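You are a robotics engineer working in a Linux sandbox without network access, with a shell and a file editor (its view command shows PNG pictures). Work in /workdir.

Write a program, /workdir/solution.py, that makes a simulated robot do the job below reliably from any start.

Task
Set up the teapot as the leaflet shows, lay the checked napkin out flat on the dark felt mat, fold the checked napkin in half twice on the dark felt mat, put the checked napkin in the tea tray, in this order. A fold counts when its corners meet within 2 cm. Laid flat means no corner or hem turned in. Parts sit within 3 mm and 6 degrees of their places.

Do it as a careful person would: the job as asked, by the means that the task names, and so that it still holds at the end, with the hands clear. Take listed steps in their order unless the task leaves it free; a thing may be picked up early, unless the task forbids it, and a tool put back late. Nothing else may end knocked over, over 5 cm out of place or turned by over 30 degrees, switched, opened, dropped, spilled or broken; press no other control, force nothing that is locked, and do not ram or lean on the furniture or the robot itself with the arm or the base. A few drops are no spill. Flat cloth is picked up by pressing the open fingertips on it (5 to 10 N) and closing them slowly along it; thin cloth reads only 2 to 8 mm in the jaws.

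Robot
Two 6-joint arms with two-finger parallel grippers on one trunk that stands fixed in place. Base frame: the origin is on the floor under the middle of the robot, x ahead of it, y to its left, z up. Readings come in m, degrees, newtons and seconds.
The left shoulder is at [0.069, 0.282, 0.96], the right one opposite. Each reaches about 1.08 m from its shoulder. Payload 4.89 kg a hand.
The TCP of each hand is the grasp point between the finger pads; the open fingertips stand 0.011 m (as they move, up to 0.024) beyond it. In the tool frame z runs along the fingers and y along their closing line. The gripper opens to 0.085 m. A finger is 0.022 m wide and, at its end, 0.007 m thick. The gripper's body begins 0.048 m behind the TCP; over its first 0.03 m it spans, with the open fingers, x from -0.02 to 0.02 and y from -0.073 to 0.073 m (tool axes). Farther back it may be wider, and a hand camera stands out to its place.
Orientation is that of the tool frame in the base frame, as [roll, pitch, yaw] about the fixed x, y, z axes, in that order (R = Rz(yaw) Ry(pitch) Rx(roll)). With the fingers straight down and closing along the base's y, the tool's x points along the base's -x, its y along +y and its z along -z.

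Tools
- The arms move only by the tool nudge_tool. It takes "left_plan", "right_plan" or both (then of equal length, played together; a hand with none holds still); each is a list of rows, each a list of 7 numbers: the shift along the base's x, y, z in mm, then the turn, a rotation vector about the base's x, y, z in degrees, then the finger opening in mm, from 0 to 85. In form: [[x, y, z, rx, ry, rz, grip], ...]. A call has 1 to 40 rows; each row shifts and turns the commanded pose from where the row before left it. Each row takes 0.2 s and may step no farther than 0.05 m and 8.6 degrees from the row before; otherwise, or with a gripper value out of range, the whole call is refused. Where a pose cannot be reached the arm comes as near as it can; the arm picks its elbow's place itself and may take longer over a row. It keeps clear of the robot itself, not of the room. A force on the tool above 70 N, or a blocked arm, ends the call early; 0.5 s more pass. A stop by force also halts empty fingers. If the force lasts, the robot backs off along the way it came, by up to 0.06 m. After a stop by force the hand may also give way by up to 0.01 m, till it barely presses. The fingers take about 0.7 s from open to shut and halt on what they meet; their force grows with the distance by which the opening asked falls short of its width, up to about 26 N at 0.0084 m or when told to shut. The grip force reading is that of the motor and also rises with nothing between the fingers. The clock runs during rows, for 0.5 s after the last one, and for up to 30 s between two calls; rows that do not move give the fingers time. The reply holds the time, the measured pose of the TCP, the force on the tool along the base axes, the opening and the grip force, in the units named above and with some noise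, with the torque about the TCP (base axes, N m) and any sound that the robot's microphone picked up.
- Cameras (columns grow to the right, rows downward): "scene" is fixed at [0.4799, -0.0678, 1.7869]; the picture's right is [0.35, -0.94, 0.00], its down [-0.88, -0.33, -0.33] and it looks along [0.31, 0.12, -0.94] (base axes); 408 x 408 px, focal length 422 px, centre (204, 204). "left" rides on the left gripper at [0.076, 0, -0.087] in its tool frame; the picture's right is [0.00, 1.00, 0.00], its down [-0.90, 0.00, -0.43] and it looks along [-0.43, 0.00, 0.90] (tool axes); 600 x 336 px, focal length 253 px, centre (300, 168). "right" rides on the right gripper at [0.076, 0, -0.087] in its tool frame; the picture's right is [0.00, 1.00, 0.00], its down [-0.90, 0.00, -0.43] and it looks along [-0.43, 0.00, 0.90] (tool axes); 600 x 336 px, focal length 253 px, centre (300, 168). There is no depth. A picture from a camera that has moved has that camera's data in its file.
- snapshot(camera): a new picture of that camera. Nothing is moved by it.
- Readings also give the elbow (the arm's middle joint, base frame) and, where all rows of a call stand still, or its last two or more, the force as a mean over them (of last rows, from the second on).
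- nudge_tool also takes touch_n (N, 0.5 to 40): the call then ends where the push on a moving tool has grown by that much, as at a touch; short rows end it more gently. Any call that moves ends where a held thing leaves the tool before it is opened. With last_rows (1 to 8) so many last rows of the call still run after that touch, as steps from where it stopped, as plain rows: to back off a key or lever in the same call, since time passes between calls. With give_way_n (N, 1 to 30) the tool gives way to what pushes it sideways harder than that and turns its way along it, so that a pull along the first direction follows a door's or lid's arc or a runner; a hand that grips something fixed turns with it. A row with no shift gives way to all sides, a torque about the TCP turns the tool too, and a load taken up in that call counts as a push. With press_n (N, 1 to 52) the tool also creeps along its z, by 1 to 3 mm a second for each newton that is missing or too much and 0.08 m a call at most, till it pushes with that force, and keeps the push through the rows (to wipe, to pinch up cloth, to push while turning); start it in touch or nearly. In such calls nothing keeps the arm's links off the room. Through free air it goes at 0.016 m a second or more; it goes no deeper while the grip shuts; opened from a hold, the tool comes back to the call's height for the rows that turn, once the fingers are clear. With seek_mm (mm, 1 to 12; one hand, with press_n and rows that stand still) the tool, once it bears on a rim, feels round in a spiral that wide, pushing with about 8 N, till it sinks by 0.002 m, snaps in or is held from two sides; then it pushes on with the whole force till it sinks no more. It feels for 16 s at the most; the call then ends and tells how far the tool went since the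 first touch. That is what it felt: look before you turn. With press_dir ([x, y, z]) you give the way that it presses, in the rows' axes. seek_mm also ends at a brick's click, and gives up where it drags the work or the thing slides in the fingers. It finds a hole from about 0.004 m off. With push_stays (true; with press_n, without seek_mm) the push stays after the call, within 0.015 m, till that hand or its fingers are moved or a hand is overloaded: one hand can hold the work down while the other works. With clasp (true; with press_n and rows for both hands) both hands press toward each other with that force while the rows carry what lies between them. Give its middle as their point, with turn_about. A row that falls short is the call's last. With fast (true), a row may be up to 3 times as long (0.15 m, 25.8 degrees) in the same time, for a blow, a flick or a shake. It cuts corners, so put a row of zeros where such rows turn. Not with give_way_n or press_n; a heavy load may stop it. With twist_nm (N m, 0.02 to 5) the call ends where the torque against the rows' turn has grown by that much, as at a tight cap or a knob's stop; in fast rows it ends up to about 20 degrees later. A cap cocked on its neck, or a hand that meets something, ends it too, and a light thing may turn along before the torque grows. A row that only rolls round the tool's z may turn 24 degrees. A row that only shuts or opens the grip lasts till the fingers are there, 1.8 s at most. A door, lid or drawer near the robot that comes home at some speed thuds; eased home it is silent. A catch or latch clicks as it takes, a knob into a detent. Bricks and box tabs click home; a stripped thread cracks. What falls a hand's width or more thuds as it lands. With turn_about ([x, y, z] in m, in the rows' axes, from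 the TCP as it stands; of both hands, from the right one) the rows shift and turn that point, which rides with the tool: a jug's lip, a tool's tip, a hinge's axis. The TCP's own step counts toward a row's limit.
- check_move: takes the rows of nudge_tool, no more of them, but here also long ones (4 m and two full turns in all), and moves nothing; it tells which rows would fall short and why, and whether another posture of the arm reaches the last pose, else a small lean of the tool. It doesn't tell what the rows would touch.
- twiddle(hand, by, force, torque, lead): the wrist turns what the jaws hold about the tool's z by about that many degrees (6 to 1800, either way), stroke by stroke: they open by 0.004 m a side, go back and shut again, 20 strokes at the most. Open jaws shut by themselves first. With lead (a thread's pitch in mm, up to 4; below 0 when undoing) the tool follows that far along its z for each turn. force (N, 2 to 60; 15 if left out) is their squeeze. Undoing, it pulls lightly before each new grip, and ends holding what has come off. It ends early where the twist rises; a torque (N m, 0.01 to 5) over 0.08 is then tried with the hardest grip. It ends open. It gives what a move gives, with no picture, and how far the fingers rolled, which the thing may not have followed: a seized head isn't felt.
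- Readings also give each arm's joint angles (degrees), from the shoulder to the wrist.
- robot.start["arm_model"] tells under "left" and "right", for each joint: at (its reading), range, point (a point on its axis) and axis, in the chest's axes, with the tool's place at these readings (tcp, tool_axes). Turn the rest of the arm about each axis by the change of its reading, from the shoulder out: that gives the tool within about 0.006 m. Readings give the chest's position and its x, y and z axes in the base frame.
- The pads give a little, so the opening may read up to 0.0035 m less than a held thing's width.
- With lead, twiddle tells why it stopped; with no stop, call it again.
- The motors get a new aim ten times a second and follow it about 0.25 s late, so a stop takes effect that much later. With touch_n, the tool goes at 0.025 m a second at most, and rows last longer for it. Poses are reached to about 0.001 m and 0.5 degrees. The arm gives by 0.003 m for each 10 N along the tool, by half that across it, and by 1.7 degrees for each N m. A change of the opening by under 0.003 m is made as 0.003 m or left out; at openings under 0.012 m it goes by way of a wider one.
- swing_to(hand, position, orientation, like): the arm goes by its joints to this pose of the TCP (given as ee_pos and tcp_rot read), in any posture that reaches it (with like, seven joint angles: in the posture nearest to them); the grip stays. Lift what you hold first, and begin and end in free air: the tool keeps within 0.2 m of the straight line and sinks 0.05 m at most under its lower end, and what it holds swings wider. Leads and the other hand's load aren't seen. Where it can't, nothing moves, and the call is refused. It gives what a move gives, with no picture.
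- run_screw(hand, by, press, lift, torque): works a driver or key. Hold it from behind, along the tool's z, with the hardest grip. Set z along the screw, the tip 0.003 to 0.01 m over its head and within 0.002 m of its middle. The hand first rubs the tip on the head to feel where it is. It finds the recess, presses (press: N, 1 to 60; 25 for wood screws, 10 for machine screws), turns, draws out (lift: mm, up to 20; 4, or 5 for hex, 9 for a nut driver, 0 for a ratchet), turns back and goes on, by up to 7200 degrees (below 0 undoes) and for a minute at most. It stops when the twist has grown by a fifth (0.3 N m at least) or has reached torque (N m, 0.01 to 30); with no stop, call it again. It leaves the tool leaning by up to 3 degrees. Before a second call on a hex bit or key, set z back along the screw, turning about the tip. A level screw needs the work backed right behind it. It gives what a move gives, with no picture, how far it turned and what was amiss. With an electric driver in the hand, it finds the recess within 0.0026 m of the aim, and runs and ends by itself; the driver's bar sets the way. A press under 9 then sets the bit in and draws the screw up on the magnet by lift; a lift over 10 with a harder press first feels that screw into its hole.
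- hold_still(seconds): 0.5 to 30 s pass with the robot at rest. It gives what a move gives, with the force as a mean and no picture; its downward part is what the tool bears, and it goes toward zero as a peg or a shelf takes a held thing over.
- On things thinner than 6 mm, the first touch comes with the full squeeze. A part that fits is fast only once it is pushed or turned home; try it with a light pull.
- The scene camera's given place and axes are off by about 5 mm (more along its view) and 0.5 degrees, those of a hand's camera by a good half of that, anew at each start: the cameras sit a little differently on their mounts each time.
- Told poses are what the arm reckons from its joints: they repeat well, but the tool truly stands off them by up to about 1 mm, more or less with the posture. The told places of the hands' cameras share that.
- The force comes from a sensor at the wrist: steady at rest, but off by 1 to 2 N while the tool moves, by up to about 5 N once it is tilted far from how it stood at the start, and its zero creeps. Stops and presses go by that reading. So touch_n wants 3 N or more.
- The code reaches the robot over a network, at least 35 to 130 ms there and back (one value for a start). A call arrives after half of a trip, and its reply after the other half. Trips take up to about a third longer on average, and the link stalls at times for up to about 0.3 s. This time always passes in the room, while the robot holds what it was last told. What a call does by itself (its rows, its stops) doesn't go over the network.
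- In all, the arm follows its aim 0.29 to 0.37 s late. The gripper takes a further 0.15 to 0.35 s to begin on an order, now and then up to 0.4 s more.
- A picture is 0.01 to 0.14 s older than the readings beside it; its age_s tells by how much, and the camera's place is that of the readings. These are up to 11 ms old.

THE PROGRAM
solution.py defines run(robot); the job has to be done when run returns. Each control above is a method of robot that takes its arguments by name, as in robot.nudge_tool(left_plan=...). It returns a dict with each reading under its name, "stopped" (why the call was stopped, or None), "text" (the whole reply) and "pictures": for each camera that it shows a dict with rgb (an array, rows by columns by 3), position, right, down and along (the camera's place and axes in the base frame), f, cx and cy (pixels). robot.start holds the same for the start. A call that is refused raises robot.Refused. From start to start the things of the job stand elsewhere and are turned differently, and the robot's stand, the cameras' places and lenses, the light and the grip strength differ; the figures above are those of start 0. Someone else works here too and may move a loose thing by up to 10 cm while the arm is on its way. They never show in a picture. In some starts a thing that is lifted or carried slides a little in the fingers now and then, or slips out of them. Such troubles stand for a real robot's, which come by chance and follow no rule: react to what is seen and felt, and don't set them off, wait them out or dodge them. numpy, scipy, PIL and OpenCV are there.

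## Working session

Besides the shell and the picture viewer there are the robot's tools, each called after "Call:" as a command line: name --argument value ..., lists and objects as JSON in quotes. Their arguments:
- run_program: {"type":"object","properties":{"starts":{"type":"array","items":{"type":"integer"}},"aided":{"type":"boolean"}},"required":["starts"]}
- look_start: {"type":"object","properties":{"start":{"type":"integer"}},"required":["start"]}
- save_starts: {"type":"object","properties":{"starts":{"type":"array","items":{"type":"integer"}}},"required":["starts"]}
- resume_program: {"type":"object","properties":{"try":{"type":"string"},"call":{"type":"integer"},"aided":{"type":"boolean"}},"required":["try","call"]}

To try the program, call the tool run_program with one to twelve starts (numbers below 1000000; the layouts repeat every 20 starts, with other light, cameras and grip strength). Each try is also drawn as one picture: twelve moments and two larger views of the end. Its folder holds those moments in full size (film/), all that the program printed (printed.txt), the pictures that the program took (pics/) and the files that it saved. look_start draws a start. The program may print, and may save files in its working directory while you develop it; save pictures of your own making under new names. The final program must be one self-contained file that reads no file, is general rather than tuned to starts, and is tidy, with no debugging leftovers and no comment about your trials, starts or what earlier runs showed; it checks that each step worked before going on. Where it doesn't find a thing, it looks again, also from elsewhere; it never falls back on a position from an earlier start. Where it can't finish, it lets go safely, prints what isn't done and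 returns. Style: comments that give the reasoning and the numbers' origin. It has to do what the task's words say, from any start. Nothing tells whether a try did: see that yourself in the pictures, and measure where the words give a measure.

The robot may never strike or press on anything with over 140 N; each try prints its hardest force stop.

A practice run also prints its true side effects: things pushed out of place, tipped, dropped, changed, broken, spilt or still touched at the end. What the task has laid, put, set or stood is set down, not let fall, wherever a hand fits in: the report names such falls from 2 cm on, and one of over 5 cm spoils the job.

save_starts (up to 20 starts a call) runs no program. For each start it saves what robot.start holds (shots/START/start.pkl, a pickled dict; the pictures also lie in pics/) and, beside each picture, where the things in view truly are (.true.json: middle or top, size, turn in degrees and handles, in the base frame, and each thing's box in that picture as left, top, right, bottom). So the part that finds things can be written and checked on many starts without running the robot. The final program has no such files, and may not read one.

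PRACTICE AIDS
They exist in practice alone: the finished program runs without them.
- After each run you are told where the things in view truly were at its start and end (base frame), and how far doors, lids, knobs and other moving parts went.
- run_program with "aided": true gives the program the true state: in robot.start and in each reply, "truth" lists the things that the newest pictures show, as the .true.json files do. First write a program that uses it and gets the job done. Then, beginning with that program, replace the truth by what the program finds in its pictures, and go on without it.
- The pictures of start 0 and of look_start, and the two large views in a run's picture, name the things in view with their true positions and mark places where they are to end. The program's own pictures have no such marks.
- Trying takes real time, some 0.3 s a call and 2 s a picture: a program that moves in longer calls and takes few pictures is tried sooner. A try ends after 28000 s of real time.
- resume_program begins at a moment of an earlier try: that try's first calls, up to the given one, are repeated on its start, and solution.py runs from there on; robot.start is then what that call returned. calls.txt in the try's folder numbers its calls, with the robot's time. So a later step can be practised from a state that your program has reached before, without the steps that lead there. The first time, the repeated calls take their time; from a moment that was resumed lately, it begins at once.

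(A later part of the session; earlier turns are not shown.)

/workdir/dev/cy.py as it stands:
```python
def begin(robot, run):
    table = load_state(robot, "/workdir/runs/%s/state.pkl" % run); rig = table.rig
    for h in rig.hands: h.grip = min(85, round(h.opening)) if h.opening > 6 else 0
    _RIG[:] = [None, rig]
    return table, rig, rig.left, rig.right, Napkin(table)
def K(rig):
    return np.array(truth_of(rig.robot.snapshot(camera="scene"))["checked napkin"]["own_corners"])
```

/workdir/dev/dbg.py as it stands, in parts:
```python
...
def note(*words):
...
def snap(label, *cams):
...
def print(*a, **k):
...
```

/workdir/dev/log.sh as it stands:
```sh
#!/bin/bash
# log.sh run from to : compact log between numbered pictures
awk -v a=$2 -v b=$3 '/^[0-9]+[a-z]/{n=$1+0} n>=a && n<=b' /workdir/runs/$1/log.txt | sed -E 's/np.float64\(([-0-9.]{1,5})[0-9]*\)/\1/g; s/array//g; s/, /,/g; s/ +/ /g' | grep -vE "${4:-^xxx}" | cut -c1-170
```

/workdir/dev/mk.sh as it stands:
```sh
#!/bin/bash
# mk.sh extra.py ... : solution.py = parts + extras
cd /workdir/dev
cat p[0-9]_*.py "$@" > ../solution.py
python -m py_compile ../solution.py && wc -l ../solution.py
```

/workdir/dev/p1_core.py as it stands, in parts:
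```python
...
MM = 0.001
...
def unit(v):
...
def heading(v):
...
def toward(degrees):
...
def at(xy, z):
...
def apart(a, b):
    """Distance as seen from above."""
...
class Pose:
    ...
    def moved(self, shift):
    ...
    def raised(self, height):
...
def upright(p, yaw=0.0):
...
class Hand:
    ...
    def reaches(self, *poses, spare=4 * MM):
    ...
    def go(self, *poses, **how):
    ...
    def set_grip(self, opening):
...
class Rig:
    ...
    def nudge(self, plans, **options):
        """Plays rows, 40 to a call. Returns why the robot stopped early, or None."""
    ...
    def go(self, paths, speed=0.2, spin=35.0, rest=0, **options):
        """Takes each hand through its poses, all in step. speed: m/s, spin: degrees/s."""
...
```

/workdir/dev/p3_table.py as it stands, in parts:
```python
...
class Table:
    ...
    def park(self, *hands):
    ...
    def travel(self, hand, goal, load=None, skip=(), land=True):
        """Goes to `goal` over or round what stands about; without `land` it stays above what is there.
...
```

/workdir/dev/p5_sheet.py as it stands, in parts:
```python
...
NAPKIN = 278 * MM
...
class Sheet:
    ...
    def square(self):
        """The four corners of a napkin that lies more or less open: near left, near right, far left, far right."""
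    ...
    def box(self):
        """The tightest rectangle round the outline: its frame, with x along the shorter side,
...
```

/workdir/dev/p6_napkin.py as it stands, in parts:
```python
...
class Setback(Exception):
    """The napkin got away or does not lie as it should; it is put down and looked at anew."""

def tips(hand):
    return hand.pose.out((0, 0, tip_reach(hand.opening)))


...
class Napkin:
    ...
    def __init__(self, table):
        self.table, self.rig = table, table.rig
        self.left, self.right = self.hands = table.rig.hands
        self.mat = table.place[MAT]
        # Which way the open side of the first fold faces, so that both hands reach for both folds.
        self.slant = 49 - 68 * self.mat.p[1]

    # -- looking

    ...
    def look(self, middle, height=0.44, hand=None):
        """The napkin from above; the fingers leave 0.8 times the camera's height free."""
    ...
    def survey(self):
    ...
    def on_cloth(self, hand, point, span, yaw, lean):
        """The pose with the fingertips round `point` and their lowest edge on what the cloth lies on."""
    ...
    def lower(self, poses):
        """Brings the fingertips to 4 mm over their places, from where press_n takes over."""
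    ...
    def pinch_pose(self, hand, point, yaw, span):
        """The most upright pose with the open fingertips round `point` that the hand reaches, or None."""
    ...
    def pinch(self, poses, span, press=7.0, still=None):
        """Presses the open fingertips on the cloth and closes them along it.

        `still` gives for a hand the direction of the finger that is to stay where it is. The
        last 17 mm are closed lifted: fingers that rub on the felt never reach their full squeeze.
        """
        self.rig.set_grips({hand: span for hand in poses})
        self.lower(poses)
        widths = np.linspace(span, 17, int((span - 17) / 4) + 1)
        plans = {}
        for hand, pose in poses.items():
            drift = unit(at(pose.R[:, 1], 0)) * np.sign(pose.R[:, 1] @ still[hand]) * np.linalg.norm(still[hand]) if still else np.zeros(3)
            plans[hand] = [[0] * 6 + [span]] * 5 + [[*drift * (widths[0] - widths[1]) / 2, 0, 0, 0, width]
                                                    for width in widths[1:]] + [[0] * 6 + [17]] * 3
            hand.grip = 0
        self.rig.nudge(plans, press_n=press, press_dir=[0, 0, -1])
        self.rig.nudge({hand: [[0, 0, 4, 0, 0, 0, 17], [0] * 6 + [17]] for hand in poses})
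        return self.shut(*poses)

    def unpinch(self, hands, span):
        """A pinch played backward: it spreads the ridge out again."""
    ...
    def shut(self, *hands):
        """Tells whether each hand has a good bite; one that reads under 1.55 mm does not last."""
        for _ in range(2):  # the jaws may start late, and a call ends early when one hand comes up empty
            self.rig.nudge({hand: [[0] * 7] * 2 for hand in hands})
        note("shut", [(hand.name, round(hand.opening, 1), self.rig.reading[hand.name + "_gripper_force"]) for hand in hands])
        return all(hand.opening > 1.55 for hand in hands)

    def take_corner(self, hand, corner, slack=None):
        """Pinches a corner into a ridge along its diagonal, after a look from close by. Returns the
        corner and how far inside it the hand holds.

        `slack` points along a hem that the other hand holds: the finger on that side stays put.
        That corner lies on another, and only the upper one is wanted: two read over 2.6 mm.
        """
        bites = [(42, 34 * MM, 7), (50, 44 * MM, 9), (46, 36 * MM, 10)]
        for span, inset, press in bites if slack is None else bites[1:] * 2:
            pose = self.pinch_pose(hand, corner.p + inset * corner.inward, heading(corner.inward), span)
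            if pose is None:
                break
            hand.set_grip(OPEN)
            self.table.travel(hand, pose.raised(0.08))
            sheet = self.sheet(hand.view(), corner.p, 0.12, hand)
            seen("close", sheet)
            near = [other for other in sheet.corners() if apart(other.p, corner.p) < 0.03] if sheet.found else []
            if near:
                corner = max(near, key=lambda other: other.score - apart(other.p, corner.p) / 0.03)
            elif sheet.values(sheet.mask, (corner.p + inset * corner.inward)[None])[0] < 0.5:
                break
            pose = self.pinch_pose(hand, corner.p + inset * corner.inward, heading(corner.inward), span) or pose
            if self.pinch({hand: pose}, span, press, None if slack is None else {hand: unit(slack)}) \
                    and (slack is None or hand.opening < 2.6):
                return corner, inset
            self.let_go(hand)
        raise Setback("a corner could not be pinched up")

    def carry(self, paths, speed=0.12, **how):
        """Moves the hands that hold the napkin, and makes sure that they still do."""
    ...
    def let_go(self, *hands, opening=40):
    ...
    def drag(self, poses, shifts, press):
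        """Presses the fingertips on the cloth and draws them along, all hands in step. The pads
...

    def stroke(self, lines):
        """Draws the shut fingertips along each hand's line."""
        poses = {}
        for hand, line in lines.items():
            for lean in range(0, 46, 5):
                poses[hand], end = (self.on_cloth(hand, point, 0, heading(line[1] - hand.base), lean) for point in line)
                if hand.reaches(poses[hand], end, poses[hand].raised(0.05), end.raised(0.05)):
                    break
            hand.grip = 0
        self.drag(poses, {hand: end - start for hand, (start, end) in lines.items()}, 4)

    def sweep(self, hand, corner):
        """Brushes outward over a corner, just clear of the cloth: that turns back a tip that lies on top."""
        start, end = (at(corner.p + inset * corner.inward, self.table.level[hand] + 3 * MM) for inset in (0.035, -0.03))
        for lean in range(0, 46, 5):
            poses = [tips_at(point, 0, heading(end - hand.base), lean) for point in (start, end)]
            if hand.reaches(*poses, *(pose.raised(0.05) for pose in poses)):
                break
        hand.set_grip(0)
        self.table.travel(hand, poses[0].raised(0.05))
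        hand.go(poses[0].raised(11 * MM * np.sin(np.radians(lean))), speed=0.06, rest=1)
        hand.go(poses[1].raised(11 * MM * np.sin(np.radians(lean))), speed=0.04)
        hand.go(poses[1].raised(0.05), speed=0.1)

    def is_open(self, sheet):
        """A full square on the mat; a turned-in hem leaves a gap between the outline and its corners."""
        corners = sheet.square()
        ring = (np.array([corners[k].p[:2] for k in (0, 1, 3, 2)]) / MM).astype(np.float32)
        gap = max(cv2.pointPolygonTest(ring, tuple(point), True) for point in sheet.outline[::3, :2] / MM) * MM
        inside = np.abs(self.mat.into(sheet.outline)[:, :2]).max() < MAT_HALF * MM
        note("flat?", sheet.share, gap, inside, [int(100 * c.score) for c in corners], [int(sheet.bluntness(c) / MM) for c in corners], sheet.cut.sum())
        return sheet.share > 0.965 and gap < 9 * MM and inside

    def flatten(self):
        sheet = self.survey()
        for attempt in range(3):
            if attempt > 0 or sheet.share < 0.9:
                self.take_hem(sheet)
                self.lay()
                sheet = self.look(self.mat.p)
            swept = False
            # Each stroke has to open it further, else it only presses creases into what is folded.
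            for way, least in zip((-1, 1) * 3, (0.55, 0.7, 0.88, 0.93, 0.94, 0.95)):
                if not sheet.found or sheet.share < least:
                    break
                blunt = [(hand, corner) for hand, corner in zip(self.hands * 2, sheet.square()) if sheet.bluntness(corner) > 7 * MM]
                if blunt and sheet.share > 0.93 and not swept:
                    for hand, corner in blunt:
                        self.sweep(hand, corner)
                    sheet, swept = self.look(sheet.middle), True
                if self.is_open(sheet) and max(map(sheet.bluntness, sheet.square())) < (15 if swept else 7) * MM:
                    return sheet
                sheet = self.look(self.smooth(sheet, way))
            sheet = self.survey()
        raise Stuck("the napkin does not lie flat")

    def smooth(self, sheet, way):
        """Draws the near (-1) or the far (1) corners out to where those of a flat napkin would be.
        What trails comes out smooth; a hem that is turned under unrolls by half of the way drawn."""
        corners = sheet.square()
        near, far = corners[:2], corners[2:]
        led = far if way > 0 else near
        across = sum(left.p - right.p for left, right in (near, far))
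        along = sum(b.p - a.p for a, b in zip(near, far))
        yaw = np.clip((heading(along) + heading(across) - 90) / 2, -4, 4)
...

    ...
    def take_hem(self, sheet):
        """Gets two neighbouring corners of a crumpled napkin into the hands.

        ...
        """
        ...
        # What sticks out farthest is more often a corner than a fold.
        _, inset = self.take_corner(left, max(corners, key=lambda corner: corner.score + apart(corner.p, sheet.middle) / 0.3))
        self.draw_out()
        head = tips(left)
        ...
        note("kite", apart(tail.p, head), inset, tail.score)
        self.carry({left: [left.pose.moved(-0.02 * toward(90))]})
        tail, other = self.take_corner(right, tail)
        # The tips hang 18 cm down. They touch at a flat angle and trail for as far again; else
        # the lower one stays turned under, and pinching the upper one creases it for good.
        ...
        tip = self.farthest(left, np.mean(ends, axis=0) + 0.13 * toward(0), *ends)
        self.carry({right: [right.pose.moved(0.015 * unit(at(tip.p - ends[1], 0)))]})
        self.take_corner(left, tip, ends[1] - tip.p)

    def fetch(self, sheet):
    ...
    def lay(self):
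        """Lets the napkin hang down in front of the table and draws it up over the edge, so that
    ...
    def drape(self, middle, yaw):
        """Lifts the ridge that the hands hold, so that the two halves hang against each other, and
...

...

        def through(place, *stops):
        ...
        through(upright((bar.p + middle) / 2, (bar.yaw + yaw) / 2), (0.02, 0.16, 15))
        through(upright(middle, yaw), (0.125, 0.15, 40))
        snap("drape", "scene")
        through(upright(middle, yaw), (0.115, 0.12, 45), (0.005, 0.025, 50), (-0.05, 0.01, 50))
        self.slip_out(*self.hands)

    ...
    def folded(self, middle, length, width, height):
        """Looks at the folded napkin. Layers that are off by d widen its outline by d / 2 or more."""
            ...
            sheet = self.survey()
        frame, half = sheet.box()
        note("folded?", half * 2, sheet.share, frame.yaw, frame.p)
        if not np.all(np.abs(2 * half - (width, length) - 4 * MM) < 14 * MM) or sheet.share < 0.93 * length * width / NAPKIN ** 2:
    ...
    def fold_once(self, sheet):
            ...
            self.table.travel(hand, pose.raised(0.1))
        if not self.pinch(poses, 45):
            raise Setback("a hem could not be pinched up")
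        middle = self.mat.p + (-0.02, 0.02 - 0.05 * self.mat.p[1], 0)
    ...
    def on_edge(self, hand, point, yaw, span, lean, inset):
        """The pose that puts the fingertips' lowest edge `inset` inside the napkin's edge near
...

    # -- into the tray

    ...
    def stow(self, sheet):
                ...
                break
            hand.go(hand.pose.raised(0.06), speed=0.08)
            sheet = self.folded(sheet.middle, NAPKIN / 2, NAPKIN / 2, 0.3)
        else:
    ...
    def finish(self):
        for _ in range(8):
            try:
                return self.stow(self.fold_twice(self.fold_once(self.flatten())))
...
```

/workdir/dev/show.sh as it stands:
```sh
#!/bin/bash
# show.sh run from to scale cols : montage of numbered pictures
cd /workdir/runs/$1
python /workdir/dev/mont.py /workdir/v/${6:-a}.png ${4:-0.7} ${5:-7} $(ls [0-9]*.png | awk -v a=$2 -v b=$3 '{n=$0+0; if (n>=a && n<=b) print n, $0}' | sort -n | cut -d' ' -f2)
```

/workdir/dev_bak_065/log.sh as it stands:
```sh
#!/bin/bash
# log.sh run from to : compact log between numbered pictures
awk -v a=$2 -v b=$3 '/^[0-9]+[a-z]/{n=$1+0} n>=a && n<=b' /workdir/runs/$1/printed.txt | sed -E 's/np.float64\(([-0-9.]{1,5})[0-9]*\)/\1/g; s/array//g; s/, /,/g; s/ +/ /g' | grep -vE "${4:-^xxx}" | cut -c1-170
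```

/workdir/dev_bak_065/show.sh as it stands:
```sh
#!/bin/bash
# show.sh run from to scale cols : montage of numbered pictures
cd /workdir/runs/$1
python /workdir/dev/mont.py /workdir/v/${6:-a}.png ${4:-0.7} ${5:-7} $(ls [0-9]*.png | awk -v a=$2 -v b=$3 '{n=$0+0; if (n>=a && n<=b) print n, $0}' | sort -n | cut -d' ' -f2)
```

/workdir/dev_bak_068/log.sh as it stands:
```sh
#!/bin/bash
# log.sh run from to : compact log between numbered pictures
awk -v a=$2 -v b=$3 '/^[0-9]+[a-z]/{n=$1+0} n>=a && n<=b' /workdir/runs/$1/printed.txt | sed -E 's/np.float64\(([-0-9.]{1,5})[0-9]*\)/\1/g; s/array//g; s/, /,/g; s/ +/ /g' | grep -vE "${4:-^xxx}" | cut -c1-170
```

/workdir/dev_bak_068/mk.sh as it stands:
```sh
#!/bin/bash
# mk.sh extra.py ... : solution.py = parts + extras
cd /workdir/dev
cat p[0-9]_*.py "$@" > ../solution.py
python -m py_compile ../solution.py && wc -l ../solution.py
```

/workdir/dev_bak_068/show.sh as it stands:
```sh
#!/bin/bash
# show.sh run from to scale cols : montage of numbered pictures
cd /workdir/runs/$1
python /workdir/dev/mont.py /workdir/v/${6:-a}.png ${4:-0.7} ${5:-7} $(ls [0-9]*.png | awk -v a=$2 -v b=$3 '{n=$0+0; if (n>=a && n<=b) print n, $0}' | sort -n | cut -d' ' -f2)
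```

```bash
cd /workdir/dev; ./log.sh 069_start18 13 16; awk '$2>460 && $2<510' ../runs/069_start18/calls.txt | cut -c1-120; ./log.sh 069_start0 13 16; awk '$2>543 && $2<590' ../runs/069_start0/calls.txt | cut -c1-120; python mont.py /workdir/v/a.png 1 4 ../runs/069_start18/{11,13,14,16}look.png ../runs/069_start0/{11,13,14,16}look.png
```

```text
13look t 443.6 open 0.98 top 0.755 K [[677,132,745],[655,-139,755],[927,-170,744],[948,98,753]] near 272.0 all 392.0
flat? 0.96 0.009 True [97,94,95,93] [0,5,0,0] 0
smooth 1 -4.0 0.0 [ 0.8145 -0.0245 0.7445] [([0.0118,0.0027,0. ]),([ 0.0154,-0.005 ,-0. ])]
14look t 466.1 open 0.99 top 0.755 K [[685,123,744],[670,-141,755],[942,-173,744],[959,101,750]] near 275.0 all 392.0
flat? 0.967 0.007 True [97,94,94,95] [0,4,0,0] 0
shut [('left',2.1,41.1),('right',2.1,41.1)]
15drape t 494.2 open 0.17 K [[768,161,774],[974,-5,776],[998,1,779],[795,183,780]] tips [[792,165,893],[978,12,893]] w [2.1,2.1]
16look t 511.7 open 0.52 top 0.752 K [[743,131,750],[934,-41,743],[963,-42,744],[747,129,750]] near 29.0 all 280.0
folded? [0.1405 0.2811] 0.496 51.443 [ 0.8098 -0.0073 0.7445]
241 462.6 s nudge_tool
242 465.0 s nudge_tool
243 466.1 s nudge_tool
244 466.1 s snapshot
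245 470.7 s nudge_tool
246 474.1 s nudge_tool
247 475.7 s nudge_tool
248 476.8 s nudge_tool
249 478.3 s nudge_tool
250 483.9 s nudge_tool
251 485.0 s nudge_tool
252 486.9 s nudge_tool
253 487.9 s nudge_tool
254 489.4 s nudge_tool
255 491.7 s nudge_tool
256 494.2 s nudge_tool
257 494.2 s snapshot
258 497.5 s nudge_tool
259 499.2 s nudge_tool
260 500.8 s nudge_tool
261 502.1 s nudge_tool
262 505.6 s nudge_tool
13look t 526.2 open 1.0 top 0.761 K [[677,236,744],[651,-31,761],[916,-75,748],[949,195,744]] near 272.0 all 392.0
flat? 0.975 0.007 False [96,0,93,91] [0,10,0,0] 0
smooth 1 -4.0 0.008 [0.8233 0.0665 0.7424] [([ 0.0239,-0.0005, 0. ]),([ 0.0327,-0.005 , 0. ])]
14look t 548.9 open 1.0 top 0.761 K [[696,224,744],[681,-41,761],[947,-77,747],[971,194,744]] near 272.0 all 392.0
flat? 0.976 0.008 True [96,83,95,92] [0,10,0,0] 0
shut [('left',2.0,24.9),('right',2.4,3.4)]
15drape t 582.6 open 0.17 K [[804,274,770],[969,73,779],[1007,83,776],[808,271,779]] tips [[814,259,891],[980,87,892]] w [2.0,2.4]
16look t 599.8 open 0.54 top 0.75 K [[762,234,744],[929,37,744],[957,34,750],[764,231,745]] near 29.0 all 279.0
folded? [0.1416 0.2837] 0.501 44.284 [0.812 0.0853 0.7424]
277 545.3 s nudge_tool
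278 547.7 s nudge_tool
279 548.9 s nudge_tool
280 548.9 s snapshot
281 553.6 s nudge_tool
282 557.2 s nudge_tool
283 558.9 s nudge_tool
284 560.1 s nudge_tool
285 561.6 s nudge_tool
286 567.1 s nudge_tool
287 569.2 s nudge_tool
288 575.2 s nudge_tool
289 576.3 s nudge_tool
290 577.9 s nudge_tool
291 580.1 s nudge_tool
292 582.6 s nudge_tool
293 582.7 s snapshot
294 586.1 s nudge_tool
295 587.9 s nudge_tool
296 589.7 s nudge_tool
```

View /workdir/v/a.png

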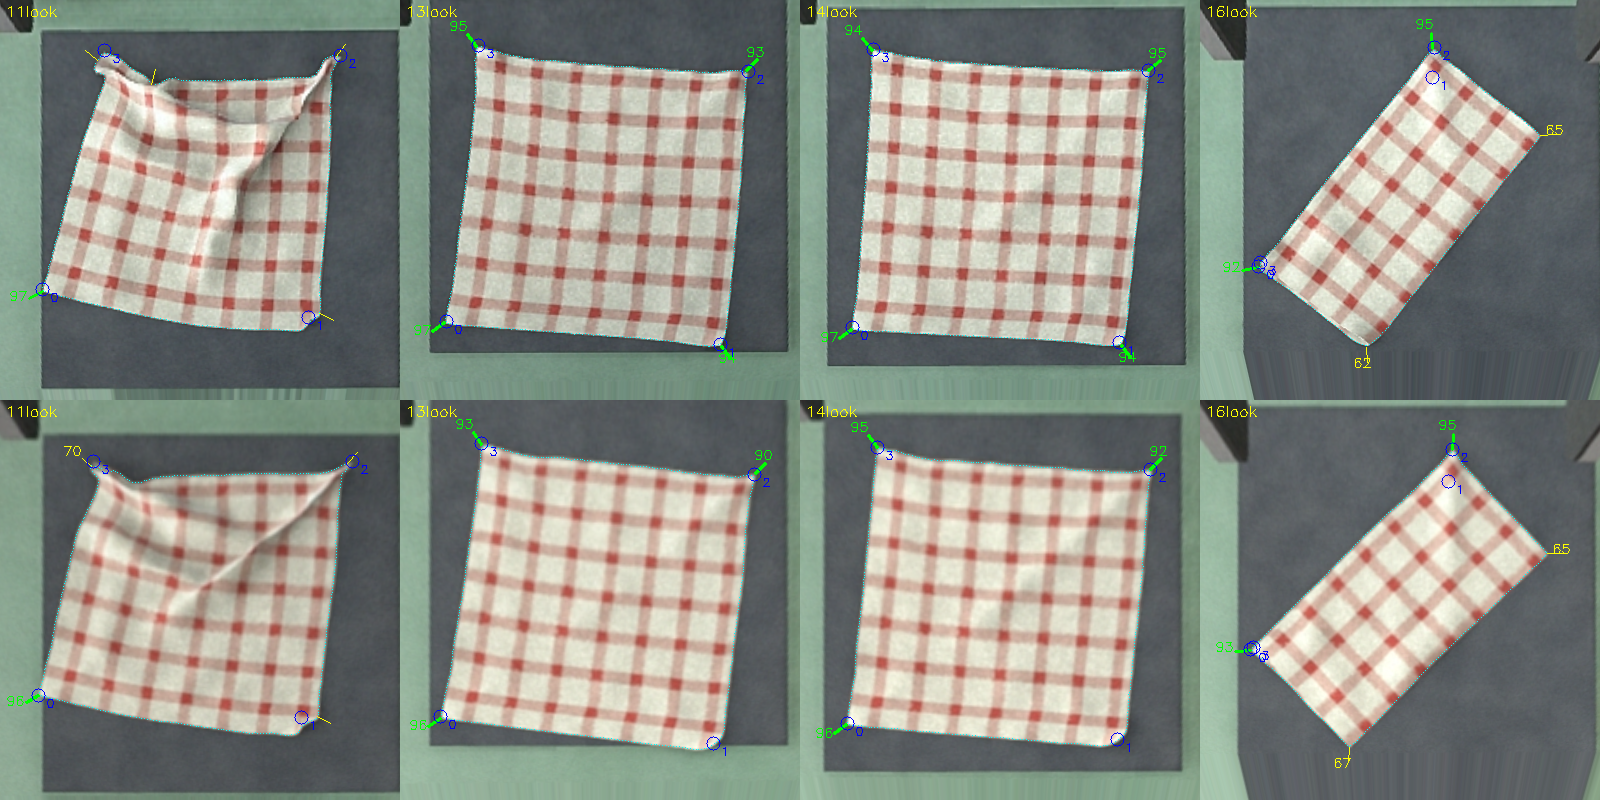

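```bash
cd /workdir/dev; python - <<'EOF'
import re,ast,glob,numpy as np
for f in sorted(glob.glob('/workdir/runs/069_*/log.txt')):
    for l in open(f):
        m=re.match(r'(\d+)(drape|hang) t ([\d.]+) .*?K (\[\[.*?\]\]) tips (\[\[.*?\]\])',l)
        if m and m[2]=='drape':
            K=np.array(ast.literal_eval(m[4])); T=np.array(ast.literal_eval(m[5]))
            b=T[0]-T[1]; a=np.array([b[1],-b[0],0])/np.hypot(b[0],b[1])
            print(f.split('/')[-2][9:],m[1],'span',int(np.linalg.norm(b)),'hang',T[:,2].mean().round()-K[:,2],'ahead',((K-T.mean(0))@a).round())
EOF
```

```text
0 15 span 239 hang [122. 113. 116. 113.] ahead [  3. -18.  17.   4.]
0 25 span 111 hang [148. 138. 133. 101.] ahead [-41.   7.  34.  -8.]
10 14 span 238 hang [120. 122. 114. 117.] ahead [-13.  -8.  12.   4.]
10 20 span 117 hang [123. 121. 111. 120.] ahead [ 5. 18. 34. -7.]
11 15 span 238 hang [118. 117. 116. 113.] ahead [ -9. -19.  12.   5.]
11 25 span 115 hang [123. 112. 110. 117.] ahead [13. 13. 38. -2.]
14 15 span 242 hang [122. 118. 114. 114.] ahead [ -2. -20.  12.  15.]
14 26 span 115 hang [105. 101.  97. 101.] ahead [-7. -3. 15. -8.]
16 26 span 238 hang [121. 110. 113. 118.] ahead [ 2. 15.  6. -7.]
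16 32 span 116 hang [124. 115. 124. 127.] ahead [ 6. 11. -5.  6.]
17 16 span 242 hang [118. 117. 115. 114.] ahead [-14. -15.   9.  20.]
17 23 span 118 hang [123. 119. 114. 120.] ahead [  4.   8.  27. -12.]
18 15 span 240 hang [119. 117. 114. 113.] ahead [-18. -16.   4.  16.]
18 29 span 120 hang [119. 101.  94.  99.] ahead [12.  7. 26. -2.]
19 32 span 238 hang [122. 108. 111. 117.] ahead [-3. 29. 33. -1.]
5 13 span 238 hang [109. 112. 121. 118.] ahead [20. 12. -7. -4.]
5 20 span 118 hang [110. 119. 122. 122.] ahead [ 28. -10. -11.   3.]
7 17 span 242 hang [122. 122. 115. 100.] ahead [ 2. -3. 10. 35.]
7 28 span 114 hang [124. 117. 104.  98.] ahead [  3.  13.  31. -24.]
```

```bash
cd /workdir/dev; ./log.sh 069_start0 16 27; ./show.sh 069_start0 16 27 0.8 6
```

```text
16look t 599.8 open 0.54 top 0.75 K [[762,234,744],[929,37,744],[957,34,750],[764,231,745]] near 29.0 all 279.0
folded? [0.1416 0.2837] 0.501 44.284 [0.812 0.0853 0.7424]
17close t 618.7 open 0.52 top 0.754 K [[762,231,744],[928,36,744],[950,33,753],[766,225,745]] near 24.0 all 273.0
edge right [-0.0702 0.0822 0.4018]
18close t 624.8 open 0.52 top 0.754 K [[762,231,744],[928,36,744],[950,33,753],[766,225,745]] near 24.0 all 273.0
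edge left [4.8293 5.5924 6.8461]
shut [('right',2.0,4.0),('left',0.7,25.7)]
19f2no t 643.1 open 0.45 K [[765,219,744],[918,43,744],[942,37,750],[773,210,745]] tips [[851,124,748],[770,44,748]] w [0.7,2.0]
21close t 666.4 open 0.47 top 0.766 K [[765,218,744],[920,44,744],[946,39,751],[771,208,745]] near 27.0 all 255.0
edge right [-7.2587 -5.673 -5.2087]
22close t 673.2 open 0.47 top 0.766 K [[765,218,744],[920,44,744],[946,39,751],[771,208,745]] near 27.0 all 255.0
edge left [13.0006 14.5838 15.5353]
shut [('right',2.4,11.7),('left',2.4,5.0)]
23f2 t 690.3 open 0.42 K [[765,202,744],[908,42,744],[934,34,749],[775,194,744]] tips [[846,118,747],[766,41,748]] w [2.4,2.4]
25drape t 696.8 open 0.13 K [[912,-7,744],[960,-39,754],[987,30,759],[945,58,791]] tips [[953,59,891],[953,-52,893]] w [2.0,2.4]
26look t 714.4 open 0.31 top 0.777 K [[896,-10,744],[920,-32,744],[910,43,749],[873,61,746]] near 41.0 all 104.0
folded? [0.1803 0.1812] 0.308 0.996 [ 0.8464 -0.0297 0.7424]
starting on the napkin again: the corners do not meet
27look t 730.0 open 0.31 top 0.777 K [[896,-10,744],[920,-32,744],[910,43,749],[873,61,746]] near 41.0 all 104.0
```

View /workdir/v/a.png

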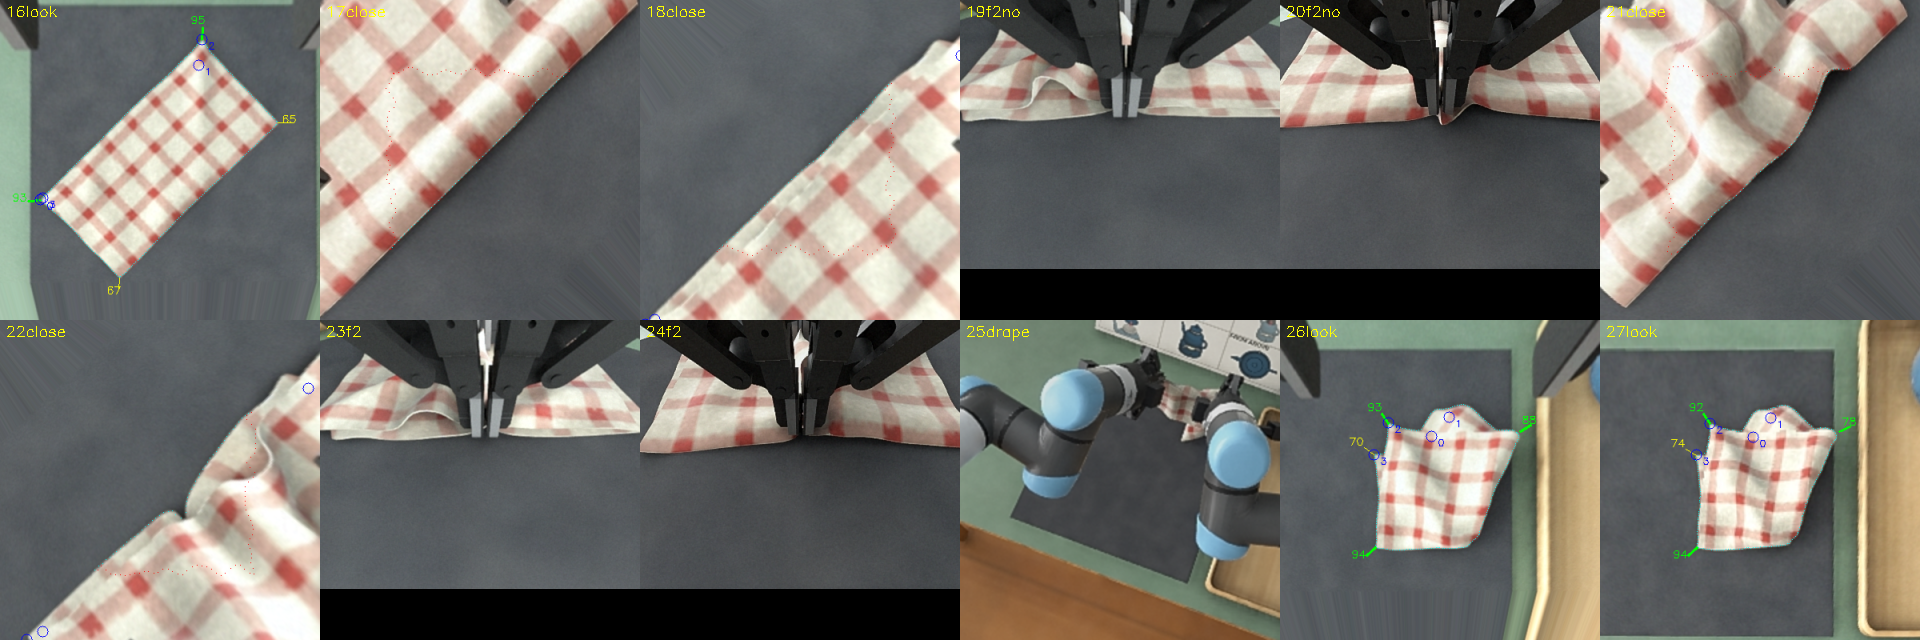

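```bash
cd /workdir/dev; cp -r /workdir/dev /workdir/dev_bak_069; python - <<'EOF'
p='p6_napkin.py'; s=open(p).read()
def rep(a,b):
    global s
    assert s.count(a)==1,(s.count(a),a)
    s=s.replace(a,b)
rep('''def tips(hand):''','''# Pinches at a corner, tried in turn: (opening in mm, distance from the tip, push in N).
BITES = (42, 34 * MM, 7), (50, 44 * MM, 9), (46, 36 * MM, 10)
DEEP_BITES = (42, 60 * MM, 7), (48, 64 * MM, 9), (42, 45 * MM, 10)  # the fingers touch only the top layer


def tips(hand):''')
rep('''        self.slant = 49 - 68 * self.mat.p[1]
''','''        self.slant = 49 - 68 * self.mat.p[1]
        self.layered = False  # whether its corners may lie on one another
''')
rep('''        """Tells whether each hand has a good bite; one that reads under 1.55 mm does not last."""''','''        """Tells whether each hand has cloth in its jaws."""''')
rep('''        return all(hand.opening > 1.55 for hand in hands)

    def take_corner(self, hand, corner, slack=None):''','''        return all(map(self.holds, hands))

    def take_corner(self, hand, corner, bites, slack=None):''')
rep('''        That corner lies on another, and only the upper one is wanted: two read over 2.6 mm.
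        """
        bites = [(42, 34 * MM, 7), (50, 44 * MM, 9), (46, 36 * MM, 10)]
        for span, inset, press in bites if slack is None else bites[1:] * 2:
''','''        That corner lies on another, and only the upper one is wanted: two read over 2.6 mm.
        A bite that reads under 1.55 mm does not bear the napkin's weight for long.
        """
        for span, inset, press in bites:
''')
rep('''                    and (slack is None or hand.opening < 2.6):''','''                    and hand.opening > 1.55 and (slack is None or hand.opening < 2.6):''')
a=s.index('    def sweep('); b=s.index('    def is_open(')
s=s[:a]+'''    def sweep(self, corners):
        """Each hand brushes outward over its corner, 2 mm above the felt. That lays back a tip that
        is turned in or stands up."""
        paths = {}
        for hand, corner in corners.items():
            line = [corner.p + inset * corner.inward for inset in (0.035, -0.02)]
            paths[hand] = [pose.raised(2 * MM) for pose in self.along(hand, line)]
            hand.grip = 0
        self.lower({hand: start for hand, (start, _) in paths.items()})
        self.rig.go(paths, speed=0.025, rest=1)
        self.rig.go({hand: [end.raised(0.05)] for hand, (_, end) in paths.items()}, speed=0.1)

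'''+s[b:]
a=s.index('    def stroke('); b=s.index('    def sweep(')
s=s[:a]+'''    def along(self, hand, line):
        """The most upright poses of the shut fingertips at the two ends of a line on the cloth."""
        for lean in range(0, 46, 5):
            start, end = (self.on_cloth(hand, point, 0, heading(line[1] - hand.base), lean) for point in line)
            if hand.reaches(start, end, start.raised(0.05), end.raised(0.05)):
                break
        return start, end

    def stroke(self, lines):
        """Draws the shut fingertips along each hand's line."""
        for hand in lines:
            hand.grip = 0
        self.drag({hand: self.along(hand, line)[0] for hand, line in lines.items()},
                  {hand: end - start for hand, (start, end) in lines.items()}, 4)

'''+s[b:]
rep('''gap < 9 * MM and inside''','''gap < 13 * MM and inside''')
a=s.index('    def flatten('); b=s.index('    def smooth(')
s=s[:a]+'''    def flatten(self):
        sheet = self.survey()
        if sheet.share < 0.9:
            self.take_hem(sheet)
            self.lay()
            sheet = self.look(self.mat.p)
        swept = 0
        # Each stroke has to open it further, else it only presses creases into what is folded.
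        for way, least in zip((-1, 1) * 3, (0.55, 0.7, 0.88, 0.93, 0.94, 0.95)):
            if not sheet.found or sheet.share < least:
                break
            # A tip that stands up hardly shows from above, so all four are brushed at least once.
            while sheet.share > 0.945 and swept < 2 and (not swept or max(map(sheet.bluntness, sheet.square())) > 7 * MM):
                corners = sheet.square()
                for pair in corners[:2], corners[2:]:
                    self.sweep(dict(zip(self.hands, pair)))
                sheet, swept = self.look(sheet.middle), swept + 1
            if self.is_open(sheet) and max(map(sheet.bluntness, sheet.square())) < 12 * MM:
                return sheet
            sheet = self.look(self.smooth(sheet, way))
        self.stubborn = True
        raise Setback("it does not come out flat")

'''+s[b:]
s=s.replace('''        if sheet.share < 0.9:
            self.take_hem(sheet)''','''        if sheet.share < 0.9 or self.stubborn:
            self.stubborn = False
            self.take_hem(sheet)''')
rep('''        self.layered = False  # whether its corners may lie on one another
''','''        self.layered = False   # whether its corners may lie on one another
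        self.stubborn = False  # whether stroking has failed to open it
''')
rep('''        _, inset = self.take_corner(left, max(corners, key=lambda corner: corner.score + apart(corner.p, sheet.middle) / 0.3))
''','''        corner = max(corners, key=lambda corner: corner.score + apart(corner.p, sheet.middle) / 0.3)
        _, inset = self.take_corner(left, corner, DEEP_BITES if self.layered else BITES)
''')
rep('''        self.carry({left: [left.pose.moved(-0.02 * toward(90))]})
        tail, other = self.take_corner(right, tail)
''','''        # From one corner the kite is 33 to 38 cm long, from two corners or a hem 31 cm at the most.
        self.layered = apart(tail.p, head) + inset < 0.32
        if self.layered:
            raise Setback("what was taken for a corner was none")
        self.carry({left: [left.pose.moved(-0.02 * toward(90))]})
        tail, other = self.take_corner(right, tail, BITES)
''')
rep('''        self.carry({right: [right.pose.moved(0.015 * unit(at(tip.p - ends[1], 0)))]})
        self.take_corner(left, tip, ends[1] - tip.p)
''','''        note("tip", apart(tip.p, ends[1]), apart(tip.p, ends[0]), tip.score)
        if apart(tip.p, ends[1]) < 0.19:
            raise Setback("it did not open into a triangle")
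        self.carry({right: [right.pose.moved(0.015 * unit(at(tip.p - ends[1], 0)))]})
        self.take_corner(left, tip, BITES[1:] * 2, ends[1] - tip.p)
''')
rep('''        through(upright(middle, yaw), (0.125, 0.15, 40))
        snap("drape", "scene")
        through(upright(middle, yaw), (0.115, 0.12, 45), (0.005, 0.025, 50), (-0.05, 0.01, 50))
''','''        through(upright(middle, yaw), (0.125, 0.135, 40))
        snap("drape", "scene")
        # The hems hang 11 to 12.5 cm down. They meet the felt sliding, or a curled tip would get turned under.
        through(upright(middle, yaw), (0.12, 0.127, 40), (0.06, 0.11, 42), (-0.025, 0.025, 50), (-0.05, 0.01, 50))
''')
rep('''        if not self.pinch(poses, 45):
''','''        self.layered = True
        if not self.pinch(poses, 45):
''')
a=s.index('        frame, half = sheet.box()\n        across'); b=s.index('    # -- into the tray')
s=s[:a]+'''        for back, inset in (10, -1), (4, 0):
            frame, half = sheet.box()
            across = frame.R[:, 0] * np.sign(frame.R[:, 0] @ toward(self.slant))
            fold, hem = frame.p - half[0] * across, frame.p + half[0] * across
            pose = self.pinch_pose(self.right, fold + 0.035 * across, heading(across), 70)
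            self.table.park(self.left)
            self.right.set_grip(70)
            self.table.travel(self.right, pose.raised(0.05))
            self.drag({self.right: pose}, {self.right: -back * MM * across}, 3)
            poses = {self.right: self.on_edge(self.right, fold, heading(across), 48, 10, 1 * MM),
                     self.left: self.on_edge(self.left, hem, heading(-across), 48, 13, inset * MM)}
            if self.pinch(poses, 48, press=5):
                snap("f2", "left", "right")
                # The nearer to the robot's middle line, the better both hands reach.
                middle = self.mat.p - (0, 0.045 + 0.3 * self.mat.p[1], 0)
                self.drape(middle, 0)
                return self.folded(middle, NAPKIN / 2, NAPKIN / 2, 0.3)
            snap("f2no", "left", "right")
            self.unpinch(self.hands, 48)
            sheet = self.folded(sheet.middle, NAPKIN, NAPKIN / 2, 0.36)
        raise Setback("the two layers could not be pinched up together")

'''+s[b:]
rep('''        hand.grip = 0
        return self.shut(hand)
''','''        hand.grip = 0
        self.rig.nudge({hand: [[0, 0, 3, 0, 0, 0, 0]]})  # on the felt, empty jaws may stall as if they held it
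        return self.shut(hand) and hand.opening > 3  # all layers read 4 to 7 mm, the outer one alone 2 mm
''')
rep('''            hand.go(hand.pose.raised(0.06), speed=0.08)
            sheet = self.folded''','''            self.let_go(hand, opening=20)
            sheet = self.folded''')
rep('for _ in range(8):\n            try','for _ in range(14):\n            try')
open(p,'w').write(s)
EOF
cat > e9.py <<'EOF'
RUN = "069_start18"
def run(robot):
    import traceback
    table, rig, L, R, n = begin(robot, RUN)
    try:
        middle = n.mat.p + (-0.02, 0.02 - 0.05 * n.mat.p[1], 0)
        n.drape(middle, n.slant)
        sheet = n.folded(middle, NAPKIN, NAPKIN / 2, 0.36)
    except (Stuck, Setback) as e:
        print("STUCK", repr(e))
    except Exception:
        print(traceback.format_exc())
EOF
./mk.sh dbg.py cy.py e9.py; grep -n "def look" -A3 p6_napkin.py | head
```

```text
2094 ../solution.py
59:    def look(self, middle, height=0.44, hand=None):
60-        """The napkin from above; the fingers leave 0.8 times the camera's height free."""
61-        def pose(lean):
62-            eye = at(middle, self.mat.p[2] + height) - height * np.tan(np.radians(16 + lean)) * toward(0)
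```

Call:
resume_program --try "069_start18" --call 253 --aided true

```text
start 18: the program ran to its end; ended at 521 s after 18 calls; force stops 0; side effects: none; picture: runs/070_start18/film.png
truly, at the start (base frame, m): tealight glass middle [0.673, -0.158, 0.749], turned -154.0 degrees; tealight middle [0.649, -0.066, 0.751], turned 100.0 degrees; warmer cross middle [0.75, 0.013, 0.75], turned 177.0 degrees; teapot middle [0.907, 0.058, 0.781], turned -93.0 degrees; tea infuser middle [0.892, -0.144, 0.773], turned -95.0 degrees; teapot lid middle [0.801, -0.107, 0.759], turned 4.0 degrees; checked napkin middle [0.878, 0.301, 0.761], its own corners [[0.836, 0.397, 0.741], [0.838, 0.275, 0.743], [0.878, 0.229, 0.763], [0.928, 0.349, 0.741]], 26% lying open; dark felt mat top [0.828, -0.03, 0.743], turned -180.0 degrees; tea tray top [0.843, -0.36, 0.746], turned -180.0 degrees
truly, at the end (base frame, m): tealight glass middle [0.971, -0.36, 0.758], turned -172.0 degrees; tealight middle [0.97, -0.36, 0.764], turned 73.0 degrees; warmer cross middle [0.971, -0.36, 0.789], turned -180.0 degrees; teapot middle [0.97, -0.358, 0.834], turned -90.0 degrees; tea infuser middle [0.971, -0.36, 0.852], turned -109.0 degrees; teapot lid middle [0.972, -0.36, 0.891], turned -14.0 degrees; checked napkin middle [0.814, -0.005, 0.744], its own corners [[0.744, 0.132, 0.746], [0.956, -0.036, 0.744], [0.963, -0.043, 0.745], [0.749, 0.13, 0.75]], 52% lying open; dark felt mat top [0.828, -0.03, 0.743], turned -180.0 degrees; tea tray top [0.843, -0.36, 0.746], turned -180.0 degrees
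```

```bash
cd /workdir/dev; sed -i 's/^LIMIT = .*/LIMIT = 1200/' e8.py; ./mk.sh dbg.py e8.py
```

```text
2097 ../solution.py
```

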